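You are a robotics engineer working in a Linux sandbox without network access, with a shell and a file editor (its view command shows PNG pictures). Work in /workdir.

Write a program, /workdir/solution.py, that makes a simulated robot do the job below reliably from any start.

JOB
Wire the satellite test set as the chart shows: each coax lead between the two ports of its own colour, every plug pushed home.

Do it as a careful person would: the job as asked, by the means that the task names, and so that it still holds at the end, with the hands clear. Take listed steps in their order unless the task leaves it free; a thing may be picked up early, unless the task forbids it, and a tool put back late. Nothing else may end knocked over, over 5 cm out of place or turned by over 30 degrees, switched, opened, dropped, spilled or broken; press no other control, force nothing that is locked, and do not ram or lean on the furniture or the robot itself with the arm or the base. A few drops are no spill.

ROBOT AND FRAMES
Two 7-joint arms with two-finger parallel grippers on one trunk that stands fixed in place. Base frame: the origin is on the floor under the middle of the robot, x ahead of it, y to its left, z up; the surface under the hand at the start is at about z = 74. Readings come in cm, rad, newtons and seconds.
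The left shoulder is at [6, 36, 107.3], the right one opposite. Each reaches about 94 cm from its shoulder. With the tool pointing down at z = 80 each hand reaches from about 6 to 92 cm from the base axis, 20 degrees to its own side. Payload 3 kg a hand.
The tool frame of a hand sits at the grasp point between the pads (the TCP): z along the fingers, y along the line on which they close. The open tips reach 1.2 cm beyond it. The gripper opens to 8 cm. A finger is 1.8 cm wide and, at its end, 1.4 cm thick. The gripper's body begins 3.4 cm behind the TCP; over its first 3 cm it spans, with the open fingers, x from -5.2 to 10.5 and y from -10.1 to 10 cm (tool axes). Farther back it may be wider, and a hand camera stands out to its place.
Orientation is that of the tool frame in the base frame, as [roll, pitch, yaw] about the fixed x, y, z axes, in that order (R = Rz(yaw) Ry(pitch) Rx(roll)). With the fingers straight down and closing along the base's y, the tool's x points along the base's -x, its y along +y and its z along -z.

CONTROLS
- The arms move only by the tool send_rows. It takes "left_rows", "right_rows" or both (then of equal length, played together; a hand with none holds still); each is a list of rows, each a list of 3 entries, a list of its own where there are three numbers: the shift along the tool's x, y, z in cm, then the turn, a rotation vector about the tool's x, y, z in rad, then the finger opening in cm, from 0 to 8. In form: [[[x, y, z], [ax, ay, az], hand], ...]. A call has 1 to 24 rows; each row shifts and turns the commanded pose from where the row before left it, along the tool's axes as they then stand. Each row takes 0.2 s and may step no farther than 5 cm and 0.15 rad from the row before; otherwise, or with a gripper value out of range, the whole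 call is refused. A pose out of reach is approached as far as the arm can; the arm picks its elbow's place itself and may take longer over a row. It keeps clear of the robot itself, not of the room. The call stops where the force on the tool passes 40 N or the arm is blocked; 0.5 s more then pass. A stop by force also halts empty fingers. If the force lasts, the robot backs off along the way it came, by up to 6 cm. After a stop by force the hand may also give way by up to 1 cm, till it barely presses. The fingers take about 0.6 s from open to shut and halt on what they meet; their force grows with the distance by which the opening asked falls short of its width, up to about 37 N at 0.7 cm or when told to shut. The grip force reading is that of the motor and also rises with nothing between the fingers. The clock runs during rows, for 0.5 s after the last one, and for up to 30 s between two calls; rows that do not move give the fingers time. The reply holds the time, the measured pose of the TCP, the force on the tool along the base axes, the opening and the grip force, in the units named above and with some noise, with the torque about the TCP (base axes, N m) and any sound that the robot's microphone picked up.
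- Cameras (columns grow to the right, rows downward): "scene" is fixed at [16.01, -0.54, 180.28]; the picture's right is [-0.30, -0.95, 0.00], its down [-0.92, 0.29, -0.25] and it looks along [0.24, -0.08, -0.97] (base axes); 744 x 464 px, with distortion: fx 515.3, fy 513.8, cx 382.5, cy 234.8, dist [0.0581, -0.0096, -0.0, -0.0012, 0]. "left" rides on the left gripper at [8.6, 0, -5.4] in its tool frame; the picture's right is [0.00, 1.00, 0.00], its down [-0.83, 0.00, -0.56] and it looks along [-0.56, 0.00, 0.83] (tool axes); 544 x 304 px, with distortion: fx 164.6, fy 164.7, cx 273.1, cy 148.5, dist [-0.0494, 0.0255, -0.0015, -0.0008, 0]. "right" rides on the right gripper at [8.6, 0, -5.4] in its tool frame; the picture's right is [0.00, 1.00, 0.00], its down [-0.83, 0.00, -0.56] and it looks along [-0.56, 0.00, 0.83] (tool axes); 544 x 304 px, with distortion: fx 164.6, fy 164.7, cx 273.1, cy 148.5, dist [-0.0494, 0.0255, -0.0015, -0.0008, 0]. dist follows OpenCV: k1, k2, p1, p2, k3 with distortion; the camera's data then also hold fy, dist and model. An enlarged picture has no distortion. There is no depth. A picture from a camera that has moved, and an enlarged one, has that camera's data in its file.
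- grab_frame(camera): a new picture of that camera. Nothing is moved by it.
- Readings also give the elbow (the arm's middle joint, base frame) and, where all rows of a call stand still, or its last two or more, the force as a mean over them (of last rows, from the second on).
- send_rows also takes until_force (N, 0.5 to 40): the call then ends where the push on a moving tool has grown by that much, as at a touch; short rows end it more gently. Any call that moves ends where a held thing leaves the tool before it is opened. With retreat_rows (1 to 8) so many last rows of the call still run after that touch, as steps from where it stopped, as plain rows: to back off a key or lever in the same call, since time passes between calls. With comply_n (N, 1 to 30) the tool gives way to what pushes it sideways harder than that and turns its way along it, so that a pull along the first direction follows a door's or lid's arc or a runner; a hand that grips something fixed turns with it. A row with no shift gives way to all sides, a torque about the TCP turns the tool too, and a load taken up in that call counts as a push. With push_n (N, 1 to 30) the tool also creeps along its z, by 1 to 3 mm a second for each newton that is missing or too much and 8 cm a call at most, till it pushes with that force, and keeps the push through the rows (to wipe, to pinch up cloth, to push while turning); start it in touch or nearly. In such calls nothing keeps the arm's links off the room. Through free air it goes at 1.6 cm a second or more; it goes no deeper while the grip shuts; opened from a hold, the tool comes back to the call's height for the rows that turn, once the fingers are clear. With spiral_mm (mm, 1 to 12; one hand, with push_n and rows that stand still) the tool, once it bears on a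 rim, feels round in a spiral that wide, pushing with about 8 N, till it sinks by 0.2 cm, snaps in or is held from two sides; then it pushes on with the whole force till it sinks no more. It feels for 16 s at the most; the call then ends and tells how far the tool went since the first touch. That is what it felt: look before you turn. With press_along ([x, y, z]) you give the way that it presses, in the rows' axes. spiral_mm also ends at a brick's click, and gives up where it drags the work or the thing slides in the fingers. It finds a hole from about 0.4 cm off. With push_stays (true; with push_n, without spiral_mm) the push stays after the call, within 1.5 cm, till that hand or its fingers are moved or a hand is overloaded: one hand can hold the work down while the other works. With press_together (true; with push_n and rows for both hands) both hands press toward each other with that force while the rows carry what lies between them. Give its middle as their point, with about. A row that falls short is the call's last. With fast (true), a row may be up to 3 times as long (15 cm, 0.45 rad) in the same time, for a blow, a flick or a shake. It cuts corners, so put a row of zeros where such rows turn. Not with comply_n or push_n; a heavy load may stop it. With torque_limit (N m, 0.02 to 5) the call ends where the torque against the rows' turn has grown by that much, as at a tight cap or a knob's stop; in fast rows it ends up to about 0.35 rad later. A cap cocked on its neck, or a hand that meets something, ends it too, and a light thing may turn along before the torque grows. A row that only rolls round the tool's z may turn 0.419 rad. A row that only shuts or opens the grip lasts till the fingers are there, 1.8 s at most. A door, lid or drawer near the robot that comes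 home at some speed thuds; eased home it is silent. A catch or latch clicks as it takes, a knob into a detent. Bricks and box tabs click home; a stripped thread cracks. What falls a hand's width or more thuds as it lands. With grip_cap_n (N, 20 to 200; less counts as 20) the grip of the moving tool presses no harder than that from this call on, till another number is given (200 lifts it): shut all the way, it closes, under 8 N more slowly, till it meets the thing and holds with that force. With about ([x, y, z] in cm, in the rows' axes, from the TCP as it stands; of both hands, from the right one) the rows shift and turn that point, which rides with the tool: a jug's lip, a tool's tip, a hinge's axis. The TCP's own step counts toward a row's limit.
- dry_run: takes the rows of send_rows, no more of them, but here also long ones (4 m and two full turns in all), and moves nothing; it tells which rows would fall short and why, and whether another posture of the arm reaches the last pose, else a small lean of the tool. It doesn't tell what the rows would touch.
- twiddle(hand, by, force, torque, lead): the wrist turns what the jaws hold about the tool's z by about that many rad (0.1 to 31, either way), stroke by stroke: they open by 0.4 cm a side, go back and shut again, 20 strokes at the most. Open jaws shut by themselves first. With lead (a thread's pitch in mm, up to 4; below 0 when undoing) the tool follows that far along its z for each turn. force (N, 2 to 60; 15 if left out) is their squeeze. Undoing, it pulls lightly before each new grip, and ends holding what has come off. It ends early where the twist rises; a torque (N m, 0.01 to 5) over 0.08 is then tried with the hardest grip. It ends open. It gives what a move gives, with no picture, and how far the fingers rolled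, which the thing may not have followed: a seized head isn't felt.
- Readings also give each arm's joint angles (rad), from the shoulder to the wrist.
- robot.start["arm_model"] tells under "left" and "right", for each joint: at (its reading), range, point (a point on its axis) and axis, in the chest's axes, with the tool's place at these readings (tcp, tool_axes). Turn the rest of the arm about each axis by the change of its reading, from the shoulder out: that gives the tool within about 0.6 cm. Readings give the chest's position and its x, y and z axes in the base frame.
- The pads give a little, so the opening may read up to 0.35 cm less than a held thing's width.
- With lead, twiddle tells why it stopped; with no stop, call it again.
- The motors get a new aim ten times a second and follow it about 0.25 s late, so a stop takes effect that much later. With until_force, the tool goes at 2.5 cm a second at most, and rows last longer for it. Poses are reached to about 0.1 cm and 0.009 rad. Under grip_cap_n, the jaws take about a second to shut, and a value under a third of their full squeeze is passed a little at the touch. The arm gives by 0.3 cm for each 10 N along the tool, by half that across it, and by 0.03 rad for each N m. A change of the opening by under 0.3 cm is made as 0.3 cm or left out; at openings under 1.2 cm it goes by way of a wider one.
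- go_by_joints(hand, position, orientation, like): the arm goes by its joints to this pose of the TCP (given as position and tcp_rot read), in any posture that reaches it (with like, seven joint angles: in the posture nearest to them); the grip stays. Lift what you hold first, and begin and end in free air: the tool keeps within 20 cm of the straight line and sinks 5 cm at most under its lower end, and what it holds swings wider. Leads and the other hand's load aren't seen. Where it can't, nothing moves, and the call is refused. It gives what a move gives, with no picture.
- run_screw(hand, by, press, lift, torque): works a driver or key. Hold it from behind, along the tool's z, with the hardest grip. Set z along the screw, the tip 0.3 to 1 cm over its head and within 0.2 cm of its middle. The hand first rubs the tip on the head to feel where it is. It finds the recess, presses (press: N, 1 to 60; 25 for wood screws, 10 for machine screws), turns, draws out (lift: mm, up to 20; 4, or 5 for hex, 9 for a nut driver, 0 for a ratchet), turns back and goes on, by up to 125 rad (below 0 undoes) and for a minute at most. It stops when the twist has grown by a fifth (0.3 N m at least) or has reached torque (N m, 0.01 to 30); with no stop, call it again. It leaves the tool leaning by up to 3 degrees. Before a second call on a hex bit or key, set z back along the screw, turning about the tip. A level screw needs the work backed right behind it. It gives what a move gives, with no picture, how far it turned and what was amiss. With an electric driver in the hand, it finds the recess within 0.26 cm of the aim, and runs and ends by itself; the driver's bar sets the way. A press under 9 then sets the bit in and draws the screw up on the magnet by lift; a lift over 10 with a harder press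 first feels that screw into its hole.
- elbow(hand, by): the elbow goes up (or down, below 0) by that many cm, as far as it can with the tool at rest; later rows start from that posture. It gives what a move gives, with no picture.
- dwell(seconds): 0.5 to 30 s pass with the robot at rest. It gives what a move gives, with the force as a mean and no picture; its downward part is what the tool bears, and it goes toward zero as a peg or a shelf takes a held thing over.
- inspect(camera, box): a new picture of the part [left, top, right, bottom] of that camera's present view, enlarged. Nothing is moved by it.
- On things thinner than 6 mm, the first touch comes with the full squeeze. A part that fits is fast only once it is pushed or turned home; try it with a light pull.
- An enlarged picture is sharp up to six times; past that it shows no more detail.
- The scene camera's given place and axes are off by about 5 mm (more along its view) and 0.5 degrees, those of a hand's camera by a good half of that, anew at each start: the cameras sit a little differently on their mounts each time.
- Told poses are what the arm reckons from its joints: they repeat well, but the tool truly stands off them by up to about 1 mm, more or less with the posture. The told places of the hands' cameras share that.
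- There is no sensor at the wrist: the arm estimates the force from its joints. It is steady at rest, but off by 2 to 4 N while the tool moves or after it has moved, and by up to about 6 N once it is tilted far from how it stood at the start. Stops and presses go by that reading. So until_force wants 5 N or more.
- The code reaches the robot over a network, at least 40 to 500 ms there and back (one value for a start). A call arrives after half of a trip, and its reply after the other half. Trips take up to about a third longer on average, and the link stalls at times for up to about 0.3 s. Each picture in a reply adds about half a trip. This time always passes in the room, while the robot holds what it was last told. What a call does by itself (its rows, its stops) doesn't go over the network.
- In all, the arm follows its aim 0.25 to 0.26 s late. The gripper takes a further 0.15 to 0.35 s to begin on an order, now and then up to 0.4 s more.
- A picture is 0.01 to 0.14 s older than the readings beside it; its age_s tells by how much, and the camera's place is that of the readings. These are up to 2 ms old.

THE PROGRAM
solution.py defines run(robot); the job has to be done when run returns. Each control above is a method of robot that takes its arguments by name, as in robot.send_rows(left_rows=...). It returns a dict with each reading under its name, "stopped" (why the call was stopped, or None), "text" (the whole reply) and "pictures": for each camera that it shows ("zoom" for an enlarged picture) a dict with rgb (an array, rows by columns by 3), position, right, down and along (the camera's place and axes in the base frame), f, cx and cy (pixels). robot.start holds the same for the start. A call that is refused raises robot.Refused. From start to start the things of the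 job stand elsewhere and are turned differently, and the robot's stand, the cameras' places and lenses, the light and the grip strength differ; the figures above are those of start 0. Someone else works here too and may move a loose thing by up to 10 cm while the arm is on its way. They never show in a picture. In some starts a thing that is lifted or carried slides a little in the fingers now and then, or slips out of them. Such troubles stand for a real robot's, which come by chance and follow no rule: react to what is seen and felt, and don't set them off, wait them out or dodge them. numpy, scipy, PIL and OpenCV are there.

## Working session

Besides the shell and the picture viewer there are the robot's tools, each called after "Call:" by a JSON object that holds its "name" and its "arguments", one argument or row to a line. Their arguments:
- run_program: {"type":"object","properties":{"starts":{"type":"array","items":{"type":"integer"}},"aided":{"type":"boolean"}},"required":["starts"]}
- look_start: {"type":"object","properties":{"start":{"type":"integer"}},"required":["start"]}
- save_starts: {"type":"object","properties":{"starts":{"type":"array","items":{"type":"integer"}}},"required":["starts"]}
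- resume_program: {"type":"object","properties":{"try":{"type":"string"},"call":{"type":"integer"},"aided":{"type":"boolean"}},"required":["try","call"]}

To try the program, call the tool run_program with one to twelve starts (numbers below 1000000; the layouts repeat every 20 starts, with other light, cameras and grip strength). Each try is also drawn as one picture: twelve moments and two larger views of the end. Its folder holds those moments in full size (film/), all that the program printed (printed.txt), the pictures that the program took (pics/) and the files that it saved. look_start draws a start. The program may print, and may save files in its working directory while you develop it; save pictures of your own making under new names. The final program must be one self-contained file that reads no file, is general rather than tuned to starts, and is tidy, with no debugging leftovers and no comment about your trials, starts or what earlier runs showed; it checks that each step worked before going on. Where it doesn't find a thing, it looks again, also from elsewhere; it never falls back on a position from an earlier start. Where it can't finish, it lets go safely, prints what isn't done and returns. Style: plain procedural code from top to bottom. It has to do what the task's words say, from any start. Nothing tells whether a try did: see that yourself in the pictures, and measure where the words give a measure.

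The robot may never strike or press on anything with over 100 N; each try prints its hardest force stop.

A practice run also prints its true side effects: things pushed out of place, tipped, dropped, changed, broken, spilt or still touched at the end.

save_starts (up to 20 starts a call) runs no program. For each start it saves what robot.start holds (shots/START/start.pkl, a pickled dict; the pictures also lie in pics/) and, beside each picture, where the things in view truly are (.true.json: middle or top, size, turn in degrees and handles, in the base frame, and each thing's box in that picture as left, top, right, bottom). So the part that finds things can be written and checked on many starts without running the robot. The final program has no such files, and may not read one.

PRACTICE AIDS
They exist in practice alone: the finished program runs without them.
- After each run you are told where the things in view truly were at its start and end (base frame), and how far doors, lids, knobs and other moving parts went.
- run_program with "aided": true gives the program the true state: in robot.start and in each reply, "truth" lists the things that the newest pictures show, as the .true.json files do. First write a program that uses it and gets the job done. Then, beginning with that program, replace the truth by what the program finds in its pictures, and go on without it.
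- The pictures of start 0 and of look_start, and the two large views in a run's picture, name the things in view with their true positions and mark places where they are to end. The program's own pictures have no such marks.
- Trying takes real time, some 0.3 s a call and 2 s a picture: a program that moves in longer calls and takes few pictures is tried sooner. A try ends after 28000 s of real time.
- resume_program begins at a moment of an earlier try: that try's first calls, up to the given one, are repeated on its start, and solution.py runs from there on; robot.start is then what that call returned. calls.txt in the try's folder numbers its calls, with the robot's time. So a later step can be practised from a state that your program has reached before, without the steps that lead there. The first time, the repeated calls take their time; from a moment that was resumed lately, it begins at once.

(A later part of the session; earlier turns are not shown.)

View /workdir/v/a.png

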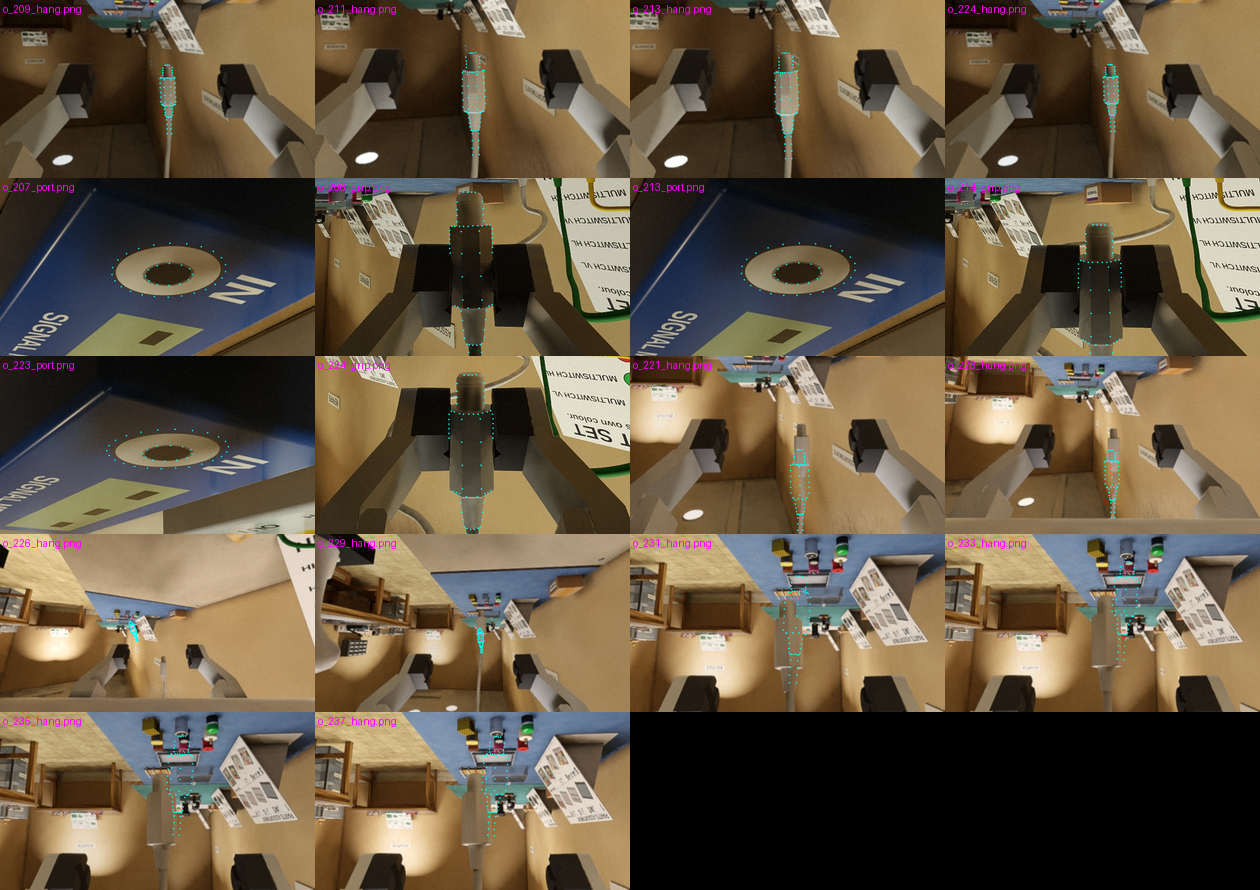

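```bash
cd /workdir && wc -l src/*.py && cat src/a_head.py src/b_vision.py
```

```text
  113 src/a_head.py
  271 src/b_vision.py
  290 src/c_arm.py
  449 src/d_task.py
  113 src/z_debug.py
 1236 total
"""Wires the satellite test set: each coax lead between the two ports of its own colour.

One hand picks a plug off the table and lifts it till the lead hangs free, the other hand takes the
hanging plug, and then each hand measures its plug and its port and pushes the plug home.
Lengths are in cm; angles are in degrees where they are written as numbers.
"""
import cv2
import numpy as np
from scipy.optimize import linear_sum_assignment
from scipy.spatial.transform import Rotation

HANDS = ('left', 'right')
OTHER = {'left': 'right', 'right': 'left'}
UP = np.array([0.0, 0.0, 1.0])
TABLE = 74.0

# The test set in the board's own frame: boxes as (lower corner, upper corner), and the ports of each device.
BOARD_BOXES = [((-13.3, -18.8, 70), (13.3, 18.8, 75.2)), ((-4.6, 9.0, 70), (10.7, 15.6, 80.2)),
               ((-10.9, 9.3, 70), (-4.6, 15.3, 81.3)), ((1.9, -15.3, 70), (10.9, 0.5, 77.7)),
               ((-10.9, -13.7, 70), (-4.0, 0.7, 78.1))]
CONVERTER_PORTS = [(x, 11.25, 80.2) for x in (-2.33, 1.27, 4.87, 8.47)]
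SWITCH_PORTS = [(7.8, y, 77.7) for y in (-2.15, -5.75, -9.35, -12.95)]
METER_PORT, OUT_PORT = (-8.0, -1.55, 78.1), (3.8, -12.95, 77.7)
PORTS = np.array(CONVERTER_PORTS + SWITCH_PORTS + [METER_PORT, OUT_PORT])
RING_RADIUS, HOLE_RADIUS = 1.26, 0.516

# The bench in the board's frame: the corners of its top, and the boxes that the walls and the far corner take up.
BENCH = np.array([(-22.5, -64.0), (48.0, 59.0)])
ROOM_BOXES = [((-200, 59, 0), (200, 200, 300)), ((48, -200, 0), (200, 200, 300)), ((33, 37, 0), (60, 60, 88))]

# The chart in its own frame, from the middle of its foot: its lean, and how far up its face each colour is drawn.
CHART_LEAN = 28.0
CHART_ROWS = {'yellow': 7.9, 'red': 12.1, 'green': 16.3, 'black': 20.5}

# A plug, measured from its shoulder (where the metal barrel leaves the body) toward its tip.
BARREL, BODY, BOOT = 1.1, 2.43, 1.14
FLAT = 0.693
LEAD_SPAN = 32.0        # the two ends of a lead are kept within this distance
OVER_LEADS = 100.0      # a height that clears the arches of the wired leads

state = {}


def unit(v):
    return v / np.linalg.norm(v, axis=-1, keepdims=True)


def dot(a, b):
    return (a * b).sum(-1)


def heading(azimuth):
    a = np.radians(azimuth)
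    return np.stack([np.cos(a), np.sin(a), np.zeros_like(a)], -1)


def azimuth_of(v):
    return np.degrees(np.arctan2(v[1], v[0]))


def placed(points, place):
    """Base-frame places of points of a thing that stands at (x, y, yaw); place may be a batch."""
    place = np.asarray(place, float)[..., None, :]
    c, s = np.cos(np.radians(place[..., 2])), np.sin(np.radians(place[..., 2]))
    x, y, z = np.moveaxis(np.asarray(points, float), -1, 0)
    return np.stack([place[..., 0] + c * x - s * y, place[..., 1] + s * x + c * y, z + 0 * c], -1)


def local(points, place):
    """Base-frame points in the frame of a thing that stands at (x, y, yaw)."""
    return (points - [place[0], place[1], 0]) @ np.column_stack([heading(place[2]), heading(place[2] + 90), UP])


def on_board(x, y, z):
    return placed([(x, y, z)], state['board'])[0]


def box_distance(points, low, high):
    beyond = np.maximum(np.array(low) - points, points - np.array(high))
    return np.linalg.norm(np.maximum(beyond, 0), axis=-1) + np.minimum(beyond.max(-1), 0)


def clearance(points):
    """The distance of each point from the test set, the plugs in it, the chart and the walls."""
    by_board, by_chart = local(points, state['board']), local(points, state['chart'])
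    lean = np.radians(CHART_LEAN)
    off_face = (by_chart[..., 2] - TABLE) * np.sin(lean) - by_chart[..., 0] * np.cos(lean)
    gaps = [box_distance(by_board, *box) for box in BOARD_BOXES + ROOM_BOXES]
    gaps += [box_distance(points, port - 0.7, port + [0.7, 0.7, BODY + BOOT]) for port in state['home'].values()]
    gaps.append(np.maximum(off_face, box_distance(by_chart, (0, -21, 0), (19.3, 21, 100.5))) - 0.5)
    return np.min(gaps, 0)


def grid(*axes):
    return np.stack(np.meshgrid(*axes, indexing='ij'), -1).reshape(-1, len(axes))


def maximise(score, start, spread, rounds=10, count=150):
    """Cross-entropy search for the best-scoring parameters near start; returns them and their score."""
    rng = np.random.default_rng(0)
    best, spread = np.array(start, float), np.array(spread, float)
    mean, shape, best_score = best, np.eye(len(best)), -np.inf
    for _ in range(rounds):
        steps = rng.standard_normal((count, len(best))) @ shape.T
        tries = np.vstack([mean + steps * spread, best])
        scores = score(tries)
        best, best_score = tries[scores.argmax()], scores.max()
        elite = steps[np.argsort(-scores[:-1])[:count // 7]]
        mean = mean + elite.mean(0) * spread
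        shape = np.linalg.cholesky(0.8 * elite.T @ elite / len(elite) + 0.2 * shape @ shape.T)
    return best, best_score


# ---------------------------------------------------------------- reading pictures

def project(shot, points):
    d = points - shot['position']
    depth = np.maximum(d @ shot['along'], 0.5)
    x, y = d @ shot['right'] / depth, d @ shot['down'] / depth
    if shot.get('dist') is not None:
        k1, k2, p1, p2, k3 = shot['dist']
        r2 = np.minimum(x * x + y * y, 5.0)
        gain = 1 + r2 * (k1 + r2 * (k2 + r2 * k3))
        x, y = x * gain + 2 * p1 * x * y + p2 * (r2 + 2 * x * x), y * gain + 2 * p2 * x * y + p1 * (r2 + 2 * y * y)
    return np.stack([shot['cx'] + shot['f'] * x, shot['cy'] + shot.get('fy', shot['f']) * y], -1)


def sample(image, pixels):
    """Values of the image at an (n, m, 2) array of pixels."""
    pixels = pixels.astype(np.float32)
    return np.concatenate([cv2.remap(image, pixels[i:i + 30000], None, cv2.INTER_LINEAR, borderMode=cv2.BORDER_REPLICATE)
                           for i in range(0, len(pixels), 30000)])


def layer(shot, name, blur):
    """The blurred picture as it is ('rgb'), or as one value that is about 1 higher on a thing of that colour."""
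    if (name, blur) not in shot:
        image = cv2.GaussianBlur(shot['rgb'].astype(np.float32), (0, 0), blur)
        r, g, b = cv2.split(np.log(image + 14))
        high, low = np.maximum(np.maximum(r, g), b), np.minimum(np.minimum(r, g), b)
        shot[name, blur] = {'rgb': image, 'dark': -high / 0.6,
                            'red': (r - np.maximum(g, b)) / 0.6,
                            'green': (g - np.maximum(r, b)) / 0.35,
                            'yellow': (np.minimum(r, g) - b - 0.7 * np.abs(r - g)) / 0.5,
                            'black': (-high - 0.9 * (high - low)) / 0.7,
                            'white': low / 0.3}[name]
    return shot[name, blur]


def pixels_per_cm(shot, point):
    return shot['f'] / max((point - shot['position']) @ shot['along'], 1.0)


def step_across(shot, name, points, outward, blur):
    """Inner minus outer value of a layer across model edges, given as points with outward directions."""
    at = project(shot, points)
    gap = 1.2 * blur * unit(project(shot, points + 0.02 * outward) - at + 1e-9)
    image = layer(shot, name, blur)
    return sample(image, at - gap) - sample(image, at + gap)


def ring_points(radius, count):
    return radius * heading(np.arange(count) * 360 / count)


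def disc_contrast(shot, name, centres, inner, outer):
    """How far a layer is higher at the inner offsets around each of the centres than at the outer ones."""
    image = layer(shot, name, 0.7)
    flat = centres.reshape(-1, 1, 3)
    inside = sample(image, project(shot, flat + inner)).mean(1, keepdims=True)
    return np.clip(inside - sample(image, project(shot, flat + outer)), -1, 1).mean(1).reshape(centres.shape[:-1])


def locate_board(shots):
    """The board's (x, y, yaw) and its score, from the dark holes of its ten ports."""
    xs, ys = np.arange(20, 90, 0.25), np.arange(-50, 60, 0.25)
    maps = {}
    for z in set(PORTS[:, 2]):
        spots = grid(xs, ys, [z]).reshape(len(xs), len(ys), 3)
        holes = sum(disc_contrast(shot, 'dark', spots, np.zeros((1, 3)), ring_points(0.85, 6)) for shot in shots)
        maps[z] = cv2.GaussianBlur(holes / len(shots), (0, 0), 1.0)

    def score(places):
        at = (placed(PORTS, places)[..., 1::-1] - [ys[0], xs[0]]) / 0.25
        return sum(sample(maps[z], at[:, PORTS[:, 2] == z]).sum(1) for z in maps) / len(PORTS)

    places = grid(np.arange(36, 72, 0.4), np.arange(-30, 36, 0.4), np.arange(-20, 21, 2.0))
    return maximise(score, places[score(places).argmax()], [0.2, 0.2, 1.0])


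def pair_ports(shots, board):
    """For each colour, the port that the left hand serves and the one that the right hand serves."""
    ports = placed(PORTS, board)
    colours = list(CHART_ROWS)
    match = np.array([sum(disc_contrast(shot, colour, ports, ring_points(0.88, 8), ring_points(1.6, 8)) for shot in shots)
                      for colour in colours])
    converter = linear_sum_assignment(match[:, :4], maximize=True)[1]
    switch = linear_sum_assignment(match[:, 4:8], maximize=True)[1]
    pairs = {colours[i]: {'left': ports[converter[i]], 'right': ports[4 + switch[i]]} for i in np.argsort(switch)}
    pairs['white'] = {'left': ports[8], 'right': ports[9]}
    return pairs


def locate_chart(shots, board):
    """The (x, y, yaw) of the chart's foot and its score, from the coloured discs drawn on it and from its rim."""
    slope = np.array([np.sin(np.radians(CHART_LEAN)), 0, np.cos(np.radians(CHART_LEAN))])
    around = np.array([(0, 0), (-2, 0), (2, 0), (0, 2.1)])

    def score(places):
        total = 0
        for colour, height in CHART_ROWS.items():
            marks = [TABLE * UP + (height + up) * slope + [0, side * (5.05 + out), 0] for side in (-1, 1) for up, out in around]
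            points = placed(marks, places)
            for shot in shots:
                values = sample(layer(shot, colour, 1.5), project(shot, points)).reshape(-1, 2, 4)
                total = total + np.clip(values[..., :1] - values[..., 1:], -1, 1).mean((1, 2))
        return total / len(CHART_ROWS) / len(shots)

    rim = [TABLE * UP + [0, y, 0] for y in np.linspace(-20, 20, 21)]
    rim += [TABLE * UP + up * slope + [0, y, 0] for y in (-21, 21) for up in np.linspace(1, 15, 6)]
    outward = np.array([-slope] * 21 + [[0, -1, 0]] * 6 + [[0, 1, 0]] * 6)

    def score_with_rim(places):
        steps = [step_across(shot, 'white', placed(rim, places), outward, 2.0) for shot in shots]
        return score(places) + np.clip(steps, -0.5, 0.5).mean((0, 2))

    places = grid(board[0] + np.arange(12, 36, 1.0), board[1] + np.arange(-26, 27, 1.0), np.arange(-30, 31, 6.0))
    places = places[score(places).argmax()] + grid(np.arange(-1.5, 1.6, 0.3), np.arange(-1, 1.1, 0.5), np.arange(-16, 17, 1.0))
    return maximise(score_with_rim, places[score_with_rim(places).argmax()], [0.2, 0.3, 1.0], 5)


def locate_port(shot, guess):
    """The middle of the port near guess, from the edges of its hole and of its ring, and the score of the fit."""
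    rays = ring_points(1.0, 36)
    view = unit(guess - shot['position'])
    across = unit(np.cross(view, UP))
    axes = np.array([across, np.cross(view, across), view])

    def score(shifts, blur):
        centres = (guess + shifts @ axes)[:, None]
        hole = step_across(shot, 'dark', centres + HOLE_RADIUS * rays, rays, blur)
        ring = step_across(shot, 'dark', centres + RING_RADIUS * rays - 0.05 * UP, rays, blur)
        return 0.6 * (hole / (abs(hole) + 0.5)).mean(1) + 0.4 * (ring / (abs(ring) + 0.5)).mean(1)

    shifts = grid(np.arange(-1, 1.01, 0.05), np.arange(-1, 1.01, 0.05), [-0.5, 0, 0.5])
    best = shifts[score(shifts, 3.0).argmax()]
    for blur, spread in ((2.0, [0.03, 0.03, 0.3]), (1.0, [0.01, 0.01, 0.1])):
        best, quality = maximise(lambda s: score(s, blur), best, spread)
    return guess + best @ axes, quality


def plug_edges(held):
    """Edge points of a plug, one a row: the place along its axis, the angle round it (0 faces the viewer), the radius,
    the shape there (0 round, 1 on a face of the body, 2 on a ridge), the outward direction (along the axis and
    sideways), and the part of the coloured outline that it belongs to (0 for none). A held plug has its sides partly
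    hidden by the fingers."""
    rows = [(-s, 86, FLAT, 2, 0, 1, 1) for s in np.linspace(0.12, 0.85 if held else BODY - 0.25, 6)]
    rows += [(-s, 22, FLAT, 2, 0, 1, 0) for s in np.linspace(0.15, BODY - 0.25, 4)]
    rows += [(-BODY - BOOT * t, 88, 0.43 - 0.135 * t, 0, 0, 1, 2) for t in (0.2, 0.45, 0.7, 0.9)]
    rows += [(-BODY - BOOT - s, 90, 0.2, 0, 0, 1, 2) for s in ((0.3,) if held else (0.3, 0.7, 1.1, 1.5))]
    rows += [(s, 87, 0.445, 0, 0, 1, 0) for s in (0.15, 0.35, 0.55, 0.8)]
    rows += [(BARREL, angle, 0.34, 0, 1, 0, 0) for angle in (10, 35)]
    rows += [(0, angle, FLAT, 1, 1, 0, 3) for angle in (6, 18, 30, 48, 60)]
    rows += [(-BODY, angle, 0.63, 1, -1, 0, angle > 40) for angle in (15, 50, 62)]
    rows += [(-BODY - BOOT, angle, 0.295, 0, -1, 0, 0) for angle in (12, 35, 55)]
    rows = np.array(rows, float)
    return np.vstack([rows, rows * [1, -1, 1, 1, 1, -1, -1]])


def plug_points(shot, edges, shoulders, axes, rolls):
    """Where these edge points lie, and their outward directions, for each of the poses."""
    side = unit(np.cross(axes, shoulders - shot['position']))
    basis = np.stack([axes, side, np.cross(axes, side)], 1)
    along, angle, radius, shape = edges[:, :4].T
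    off_ridge = (angle - rolls[:, None]) % 45 - 22.5
    angle = np.radians(angle - off_ridge * (shape == 2))
    radius = radius / np.cos(np.radians((22.5 - abs(off_ridge) * (shape == 1)) * (shape > 0)))
    places = np.stack([along + 0 * angle, radius * np.sin(angle), radius * np.cos(angle)], -1)
    return shoulders[:, None] + places @ basis, edges[:, 4:6] @ basis[:, :2]


def tint_score(shot, colour, shoulders, axes, blur, held=False, strict=False):
    """For each pose, how well the lead's colour ends at the plug's outline; if strict, at its weakest part.
    A white plug in the shade of the hand may be darker than what is behind it."""
    edges = plug_edges(held)
    edges = edges[edges[:, 6] != 0]
    step = step_across(shot, colour, *plug_points(shot, edges, shoulders, axes, np.zeros(len(axes))), blur)
    step = (abs(step) if held and colour == 'white' else step) / (abs(step) + 0.4)
    parts = np.where(edges[:, 6] == -3, 3, edges[:, 6]) * strict
    return np.min([step[:, parts == part].mean(1) for part in set(parts)], 0)


def edge_score(shot, shoulders, axes, rolls, blur, held=False):
    """For each pose, how well the picture's edges lie on those of the plug."""
    step = step_across(shot, 'rgb', *plug_points(shot, plug_edges(held), shoulders, axes, rolls), blur)
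    return np.log1p(np.linalg.norm(step, axis=-1) / 15).mean(1) / 2.5


def refine_plug(shot, colour, shoulder, axis, normal, spread, held=False):
    """Fits a plug's pose to the picture; returns its shoulder, its axis (toward the tip) and the score.
    spread tells how far it may lie off: along, sideways, along normal, and turned sideways and toward normal."""
    side = unit(np.cross(normal, axis))
    basis = np.array([axis, side, np.cross(axis, side)])
    spread = np.array(spread, float) * [1, 1, 1, np.pi / 180, np.pi / 180]
    scale = pixels_per_cm(shot, shoulder)

    def poses(x):
        axes = unit(axis + x[:, 3:5] @ basis[1:])
        return shoulder + x[:, :3] @ basis + 1.5 * (axes - axis), axes

    def score(x, blur, tint):
        fit = edge_score(shot, *poses(x), x[:, 5], blur, held)
        if tint:
            fit += tint * tint_score(shot, colour, *poses(x), blur, held)
        return fit - 0.001 * ((x[:, :5] / np.maximum(spread, 1e-9)) ** 2).sum(1)

    best = np.zeros(6)
    for blur_cm, share, tint in ((0.1, 1.0, 0.6), (0.04, 0.4, 0.2), (0.02, 0.15, 0)):
        blur = max(0.7, round(blur_cm * scale, 1))
        best, sharpness = maximise(lambda x: score(x, blur, tint), best, share * np.r_[spread, 20])
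    shoulders, axes = poses(best[None])
    whole, weakest = [tint_score(shot, colour, shoulders, axes, max(0.7, round(0.05 * scale, 1)), held, strict)[0]
                      for strict in (False, not held)]
    return shoulders[0], axes[0], (sharpness + whole + 2 * weakest) / 4


def spot_plugs(shot, colour, middles, axes, count):
    """The few best rough matches, as (shoulder, axis), among plugs whose body has one of these middles and axes."""
    blur = max(0.7, round(0.13 * pixels_per_cm(shot, middles.mean(0)), 1))
    view = unit(middles.mean(0) - shot['position'])
    across = unit(np.cross(view, shot['down']))
    circle = ring_points(1.0, 6)[:, :2] @ np.array([across, np.cross(view, across)])
    stands_out = disc_contrast(shot, colour, middles, 0.35 * circle, 1.6 * circle)
    middles = middles[np.argsort(-stands_out)[:20000 // len(axes)]]
    middles, axes = np.repeat(middles, len(axes), 0), np.tile(axes, (len(middles), 1))
    scores = tint_score(shot, colour, middles + BODY / 2 * axes, axes, blur)
    found = []
    for _ in range(count):
        i = scores.argmax()
        found.append((middles[i] + BODY / 2 * axes[i], axes[i]))
        scores[np.linalg.norm(np.cross(middles - middles[i], view), axis=1) < 1.2] = -1
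    return found


def resting_places(shot, centre, reach, raised):
    """Where, within reach of centre, the picture could show a lying plug: on the table, or raised on the test set."""
    spots = grid(*[np.arange(c - reach, c + reach + 0.1) for c in centre[:2]], [0])
    flat = local(spots, state['board'])[:, :2]
    tops = np.max([np.where(box_distance(flat, low[:2], high[:2]) < 0, high[2], TABLE) for low, high in BOARD_BOXES], 0)
    spots[:, 2] = tops + FLAT
    sight = spots + np.array([1, 2, 4, 7, 10, 14, 18])[:, None, None] * unit(shot['position'] - spots)
    keep = ((tops > TABLE) == raised) & (box_distance(flat, *BENCH) < -0.5) & (clearance(sight).min(0) > -0.3)
    keep &= np.linalg.norm(flat[:, None] - PORTS[:, :2], axis=-1).min(1) > RING_RADIUS
    return (spots[keep, None] + grid(*[np.linspace(-0.375, 0.375, 4)] * 2, [0])).reshape(-1, 3)


def lying_plugs(shot, colour, places, count):
    """The plugs that lie with their middles at some of these places, best first, as (shoulder, axis, score)."""
    spots = spot_plugs(shot, colour, places, heading(np.arange(0, 360, 12.0)), count) if len(places) else []
    fits = [refine_plug(shot, colour, shoulder, axis, UP, [0.2, 0.12, 0, 6, 0]) for shoulder, axis in spots]
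    return sorted(fits, key=lambda fit: -fit[2])


def camera_offset(shot, hand):
    """How far the hand's camera sits off its given place (tool axes), from the outline of the finger pads."""
    rows = [(0.9, y, 0.94, 0, 0, 1) for y in np.linspace(0.2, 0.75, 5)]
    rows += [(-0.6, y, -0.6, -1, 0, 0) for y in np.linspace(0.2, 0.7, 5)]
    rows += [(0.9, 0.91, z, 0, 1, 0) for z in np.linspace(-0.4, 0.8, 5)]
    rows += [(x, 0.91, -0.6, 0, 1, 0) for x in (-0.3, 0.15, 0.6)]
    rows += [(-0.9, 0.1, z, 0, -1, 0) for z in np.linspace(-0.2, 1.0, 6)]
    rows = np.array(rows) + [-0.05, opening(hand) / 2, 0.07, 0, 0, 0]
    rows = np.vstack([rows, rows * [1, -1, 1, 1, -1, 1]])
    p, R = pose(hand)

    def score(offsets, blur):
        step = step_across(shot, 'dark', p + (rows[:, :3] - offsets[:, None]) @ R.T, rows[:, 3:] @ R.T, blur)
        return (step / (abs(step) + 1)).mean(1)

    best = np.zeros(3)
    for blur, spread in ((1.5, 0.3), (0.7, 0.06)):
        best, quality = maximise(lambda x: score(x, blur), best, [spread] * 3)
    return best if quality > 0.3 else np.zeros(3)
```

```bash
cd /workdir && cat src/c_arm.py
```

```text
# ---------------------------------------------------------------- the arms and the room they have

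SHOULDER = np.array([6.0, -36.0, 107.3])
UPPER_ARM, ELBOW_OFFSET, FOREARM, WRIST_OFFSET, TOOL_LENGTH = 31.6, 8.25, 38.4, 8.8, 20.7
JOINT_RANGE = np.array([[-2.86, 2.86], [-1.72, 1.72], [-2.86, 2.86], [0.11, 3.03], [-2.86, 2.86], [-0.57, 3.12], [-3.64, 2.07]])
LINK_RADII = np.array([7.5, 7.5, 7.5, 7.5, 7.0, 7.0, 6.5, 6.0, 6.0, 6.0, 6.0, 5.5])

# The gripper in its tool frame: corners of the palm, of the block on its back and of the camera; and balls round them.
HAND_POINTS = np.vstack([grid([-2, 2], np.linspace(-10.1, 10.1, 11), [-3.45, -9.5]), grid([-5.2], [-1.6, 1.6], [-4.5, -8.1]),
                         [(x, y, z) for x, z in ((9.1, -4.8), (9.85, -5.8), (10.6, -6.8), (8.8, -8.1), (7.2, -6.1), (5, -9))
                          for y in (-1.25, 1.25)]])
HAND_BALLS = np.array([(0, y, -6.3) for y in (-7.5, -3.7, 0, 3.7, 7.5)] + [(8.9, 0, -6.4), (0, 0, -0.8)])
BALL_RADII = np.r_[LINK_RADII, [3.8] * 5, 2.3, 3.0]


def pose(hand):
    readings = state['readings']
    return np.array(readings[hand + '_position'], float), Rotation.from_euler('xyz', readings[hand + '_tcp_rot']).as_matrix()


def joints(hand):
    return np.array(state['readings'][hand + '_joint angles'], float)


def opening(hand):
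    return state['readings'][hand + '_gripper_width']


def leaning(azimuth, tilt):
    """The tool's axes with its camera side toward azimuth and the hand leant that way by tilt from upright."""
    h, c, s = heading(azimuth), np.cos(np.radians(tilt)), np.sin(np.radians(tilt))
    x, z = c * h - s * UP, -c * UP - s * h
    return np.column_stack([x, np.cross(z, x), z])


def turn_onto(a, b):
    """The smallest rotation that takes direction a to direction b."""
    return Rotation.align_vectors([b], [a])[0].as_matrix()


def turned(a, b, angle):
    c, s = np.cos(angle)[..., None], np.sin(angle)[..., None]
    return c * a + s * b, c * b - s * a


def mirror(hand):
    return np.array([1.0, -1.0 if hand == 'left' else 1.0, 1.0])


def chain(hand, q):
    """For rows of joint angles: the tool's places and axes, and the middles of the balls that cover the arm."""
    q = np.atleast_2d(q)
    ex, ey, ez = [np.tile(e, (len(q), 1)) for e in np.eye(3)]
    n1, a2 = turned(ex, ey, q[:, 0])
    a3, n2 = turned(ez, n1, q[:, 1])
    n3, a4 = turned(n2, a2, q[:, 2])
    a5, n5 = turned(a3, n3, q[:, 3])
    m5, a6 = turned(n5, a4, q[:, 4])
    z, x6 = turned(a5, m5, q[:, 5])
    x, y = turned(x6, a6, q[:, 6])
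    top = SHOULDER + UPPER_ARM * a3
    elbow = top + ELBOW_OFFSET * n3
    root = elbow - ELBOW_OFFSET * n5
    wrist = root + FOREARM * a5
    flange = wrist - WRIST_OFFSET * x6
    m = mirror(hand)
    p, R = (flange + TOOL_LENGTH * z) * m, np.stack([x * m, y * m * m[1], z * m], -1)
    links = np.stack([top, (top + SHOULDER) / 2, elbow + 4 * a4, elbow - 4 * a4, root, root + 12 * a5, root + 24 * a5 + 3 * a6,
                      wrist - 8 * a5 + 6 * a6, wrist + 7.5 * a6, wrist, flange - 2 * z, flange + 6 * z], 1) * m
    return p, R, np.concatenate([links, p[:, None] + HAND_BALLS @ R.transpose(0, 2, 1)], 1)


def postures(hand, p, R):
    """Joint angles, sampled over the last joint's range, that put the tool at this pose."""
    m = mirror(hand)
    x, y, z = R[:, 0] * m, R[:, 1] * m * m[1], R[:, 2] * m
    q7 = np.linspace(*JOINT_RANGE[6], 240)
    x6, a6 = turned(x, y, -q7)
    span = p * m - TOOL_LENGTH * z + WRIST_OFFSET * x6 - SHOULDER
    l1, l2 = np.hypot(UPPER_ARM, ELBOW_OFFSET), np.hypot(FOREARM, ELBOW_OFFSET)
    found = []
    with np.errstate(invalid='ignore', divide='ignore'):
        q4 = (np.arctan(ELBOW_OFFSET / UPPER_ARM) + np.arctan(ELBOW_OFFSET / FOREARM)
              + np.arccos((dot(span, span) - l1 ** 2 - l2 ** 2) / (2 * l1 * l2)))
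        along = UPPER_ARM * np.cos(q4) + ELBOW_OFFSET * np.sin(q4) + FOREARM
        across = ELBOW_OFFSET * np.cos(q4) - UPPER_ARM * np.sin(q4) - ELBOW_OFFSET
        dz, dx = span @ z, dot(span, x6)
        for flip in (1, -1):
            q6 = (np.arctan2(-dx, dz) + flip * np.arccos(along / np.hypot(dx, dz)) + 1) % (2 * np.pi) - 1
            a5, m5 = turned(z, x6, -q6)
            n5 = (span - along[:, None] * a5) / across[:, None]
            a4 = np.cross(a5, n5)
            a3, n3 = turned(a5, n5, -q4)
            q5 = np.arctan2(dot(m5, a4), dot(m5, n5))
            for lean in (1, -1):
                q1 = np.arctan2(lean * a3[:, 1], lean * a3[:, 0])
                a2 = np.column_stack([-np.sin(q1), np.cos(q1), 0 * q1])
                q3 = np.arctan2(dot(a2, n3), dot(a2, a4))
                found.append(np.column_stack([q1, lean * np.arccos(a3[:, 2]), q3, q4, q5, q6, q7]))
        q = np.vstack(found)
        return q[((q > JOINT_RANGE[:, 0]) & (q < JOINT_RANGE[:, 1])).all(1)]


def shortfall(gaps, wanted):
    """A cost that starts where the least of the gaps falls under what is wanted and turns steep at a touch."""
    least = gaps.reshape(len(gaps), -1).min(1)
    return np.maximum(0, 1 - least / wanted) ** 2 * 2 + np.maximum(0, -least) * 30


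def crowding(hand, q, other=None):
    """The cost of how near each posture brings the arm to things, to the trunk and to the other arm in its posture."""
    p, R, balls = chain(hand, q)
    links = balls[:, :len(LINK_RADII)]
    cost = shortfall(clearance(p[:, None] + HAND_POINTS @ R.transpose(0, 2, 1)), 2.0)
    cost += shortfall(np.minimum(clearance(links), links[..., 2] - TABLE) - LINK_RADII, 4.0)
    cost += shortfall(box_distance(balls[:, 5:], (-30, -45, 0), (15, 45, 118)) - BALL_RADII[5:], 3.0)
    if other is not None:
        gaps = np.linalg.norm(balls[:, :, None] - chain(OTHER[hand], other)[2][0], axis=-1)
        cost += shortfall(gaps - BALL_RADII[:, None] - BALL_RADII - 1.0, 4.0)
    return cost


def strain(q):
    """The cost of each posture for being near the joints' ends, twisted or stretched."""
    room = np.minimum(q - JOINT_RANGE[:, 0], JOINT_RANGE[:, 1] - q)
    return (12 * (np.maximum(0, 0.4 - room) ** 2).sum(1) + 0.1 * (q[:, 2] ** 2 + q[:, 4] ** 2)
            + 5 * np.maximum(0, 0.8 - q[:, 3]) ** 2)


def easy_postures(hand, p, R, near, other, count):
    """The easiest few postures for this pose, if wanted close to another one, and their costs."""
    q = postures(hand, p, R)
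    q = q[::1 + len(q) // 120]
    if not len(q):
        return q, np.zeros(0)
    cost = strain(q) + crowding(hand, q, other) + (0 if near is None else 0.2 * ((q - near) ** 2).sum(1))
    order = np.argsort(cost)[:count]
    return q[order], cost[order]


def best_posture(hand, p, R, near=None, other=None):
    q, cost = easy_postures(hand, p, R, near, other, 1)
    return (q[0], cost[0]) if len(q) else (None, np.inf)


def tether(hand):
    """Where the other end of the lead in this hand is fast, if it is."""
    if not state['grip'][hand]:
        return None
    return pose(OTHER[hand])[0] if state['grip'][OTHER[hand]] else state['home'].get((state['lead'], OTHER[hand]))


def way_risk(hand, starts, ends):
    """The cost of the worst place on each straight way between postures."""
    way = (starts + np.linspace(0.1, 1, 10)[:, None, None] * (ends - starts)).reshape(-1, 7)
    places = chain(hand, way)[0]
    risk = crowding(hand, way, joints(OTHER[hand])) + shortfall(np.minimum(clearance(places), places[:, 2] - TABLE), 4.0)
    if tether(hand) is not None:
        risk += shortfall(LEAD_SPAN - np.linalg.norm(places - tether(hand), axis=1), 2.0)
    return risk.reshape(10, -1).max(0)


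def plan_way(hand, p, R, near):
    """Postures that lead to this pose: just the last one, or one more where the straight way is not clear."""
    start = joints(hand)
    ends, cost = easy_postures(hand, p, R, start if near is None else near, joints(OTHER[hand]), 12)
    if not len(ends):
        raise Setback(f'the {hand} hand cannot reach {p.round(1)}')
    risk = way_risk(hand, start, ends)
    i = (cost + risk).argmin()
    way, least = [ends[i]], risk[i]
    if least > 2:
        scatter = state['chance'].standard_normal((150, 7)) * np.linspace(0.1, 0.6, 150)[:, None]
        vias = np.clip((start + ends[i]) / 2 + scatter, JOINT_RANGE[:, 0] + 0.2, JOINT_RANGE[:, 1] - 0.2)
        risk = np.maximum(way_risk(hand, start, vias), way_risk(hand, vias, ends[i])) + 0.5 + (scatter ** 2).sum(1)
        risk += np.maximum(0, OVER_LEADS - chain(hand, vias)[0][:, 2])
        if risk.min() < least:
            way, least = [vias[risk.argmin()], ends[i]], risk.min()
    if least > 30:
        raise Setback(f'the {hand} hand has no clear way to {p.round(1)}')
    return way


# ---------------------------------------------------------------- moving and looking

class Setback(Exception):
    """A step did not work out; the job goes on from what the hands then hold."""


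class BadGrip(Setback):
    def __init__(self, hand):
        super().__init__(f'the plug in the {hand} hand could not be pushed home')
        self.hand = hand


def take_readings(reply):
    state['readings'].update(reply)
    if 'pop' in str(reply.get('heard')):
        state['pops'] += 1
    return reply


def move_hands(robot, goals, step=4.5, **limits):
    """Moves the tools together along straight lines to their goals, given for each hand as (place, axes)."""
    ways = {}
    for hand, (p, R) in goals.items():
        p0, R0 = pose(hand)
        ways[hand] = (p - p0) @ R0, Rotation.from_matrix(R0.T @ R).as_rotvec()
    count = int(np.ceil(max(max(np.linalg.norm(shift) / step, np.linalg.norm(turn) / 0.14, 1) for shift, turn in ways.values())))
    for first in range(0, count, 24):
        rows = {hand + '_rows': [[(shift @ Rotation.from_rotvec(turn * i / count).as_matrix() / count).tolist(),
                                  (turn / count).tolist(), state['width'][hand]] for i in range(first, min(first + 24, count))]
                for hand, (shift, turn) in ways.items()}
        reply = take_readings(robot.send_rows(**rows, **limits))
        if reply['stopped']:
            break
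    return reply


def move(robot, hand, p=None, R=None, width=None, step=4.5, **limits):
    """Moves one tool along a straight line; what is not given stays as it is."""
    if width is not None:
        state['width'][hand] = float(width)
    return move_hands(robot, {hand: (pose(hand)[0] if p is None else p, pose(hand)[1] if R is None else R)}, step, **limits)


def reach(robot, hand, p, R=None, width=None, step=4.5):
    """A straight move through free air that has to arrive."""
    reply = move(robot, hand, p, R, width, step)
    if np.linalg.norm(pose(hand)[0] - p) > 0.6:
        raise Setback(f"the {hand} hand was held up ({reply['stopped']})")


def swing(robot, hand, q, splits=2):
    """Goes straight to a posture by the joints, in shorter legs if the robot refuses the whole way."""
    p, R, _ = chain(hand, q)
    try:
        reply = take_readings(robot.go_by_joints(hand=hand, position=p[0].tolist(), like=q.tolist(),
                                                 orientation=Rotation.from_matrix(R[0]).as_euler('xyz').tolist()))
    except robot.Refused as refusal:
        if not splits:
            raise Setback(f'the {hand} arm did not move ({refusal})')
        swing(robot, hand, (joints(hand) + q) / 2, splits - 1)
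        return swing(robot, hand, q, splits - 1)
    if np.linalg.norm(pose(hand)[0] - p[0]) > 1.0:
        raise Setback(f"the {hand} arm was held up ({reply['stopped']})")


def travel(robot, hand, p, R, near=None):
    """Takes the tool to a pose by its joints, in a posture that is easy there and has a clear way."""
    for q in plan_way(hand, p, R, near):
        swing(robot, hand, q)


def as_shot(hand, picture):
    """A picture of a hand's camera with its data as arrays and its place corrected."""
    shot = {key: np.array(value) if isinstance(value, (list, tuple)) else value for key, value in picture.items()}
    shot['position'] = shot['position'] + pose(hand)[1] @ state['offset'][hand]
    return shot


def camera_now(hand):
    p, R = pose(hand)
    mount = state['mount'][hand]
    return dict(mount, position=p + R @ mount['position'], **{key: R @ mount[key] for key in ('right', 'down', 'along')})


def look(robot, hand):
    return as_shot(hand, robot.grab_frame(camera=hand)['pictures'][hand])


def look_closely(robot, hand, middle, radius):
    """An enlarged picture that covers a ball of this radius."""
    camera = camera_now(hand)
    height, width = camera['rgb'].shape[:2]
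    pixels = project(camera, middle + radius * np.vstack([np.eye(3), -np.eye(3)]) @ [camera[k] for k in ('right', 'down', 'along')])
    size = np.array([width, height]) * np.clip((np.ptp(pixels, axis=0) / [width, height]).max(), 1 / 6, 1)
    low = np.clip((pixels.min(0) + pixels.max(0) - size) / 2, 0, [width, height] - size)
    return as_shot(hand, robot.inspect(camera=hand, box=[int(v) for v in (*low, *(low + size))])['pictures']['zoom'])


def calibrate(robot):
    for hand in HANDS:
        state['offset'][hand] = np.zeros(3)
        state['offset'][hand] = camera_offset(as_shot(hand, robot.start['pictures'][hand]), hand)
        shot, (p, R) = as_shot(hand, robot.start['pictures'][hand]), pose(hand)
        state['mount'][hand] = dict(shot, position=(shot['position'] - p) @ R,
                                    **{key: shot[key] @ R for key in ('right', 'down', 'along')})
```

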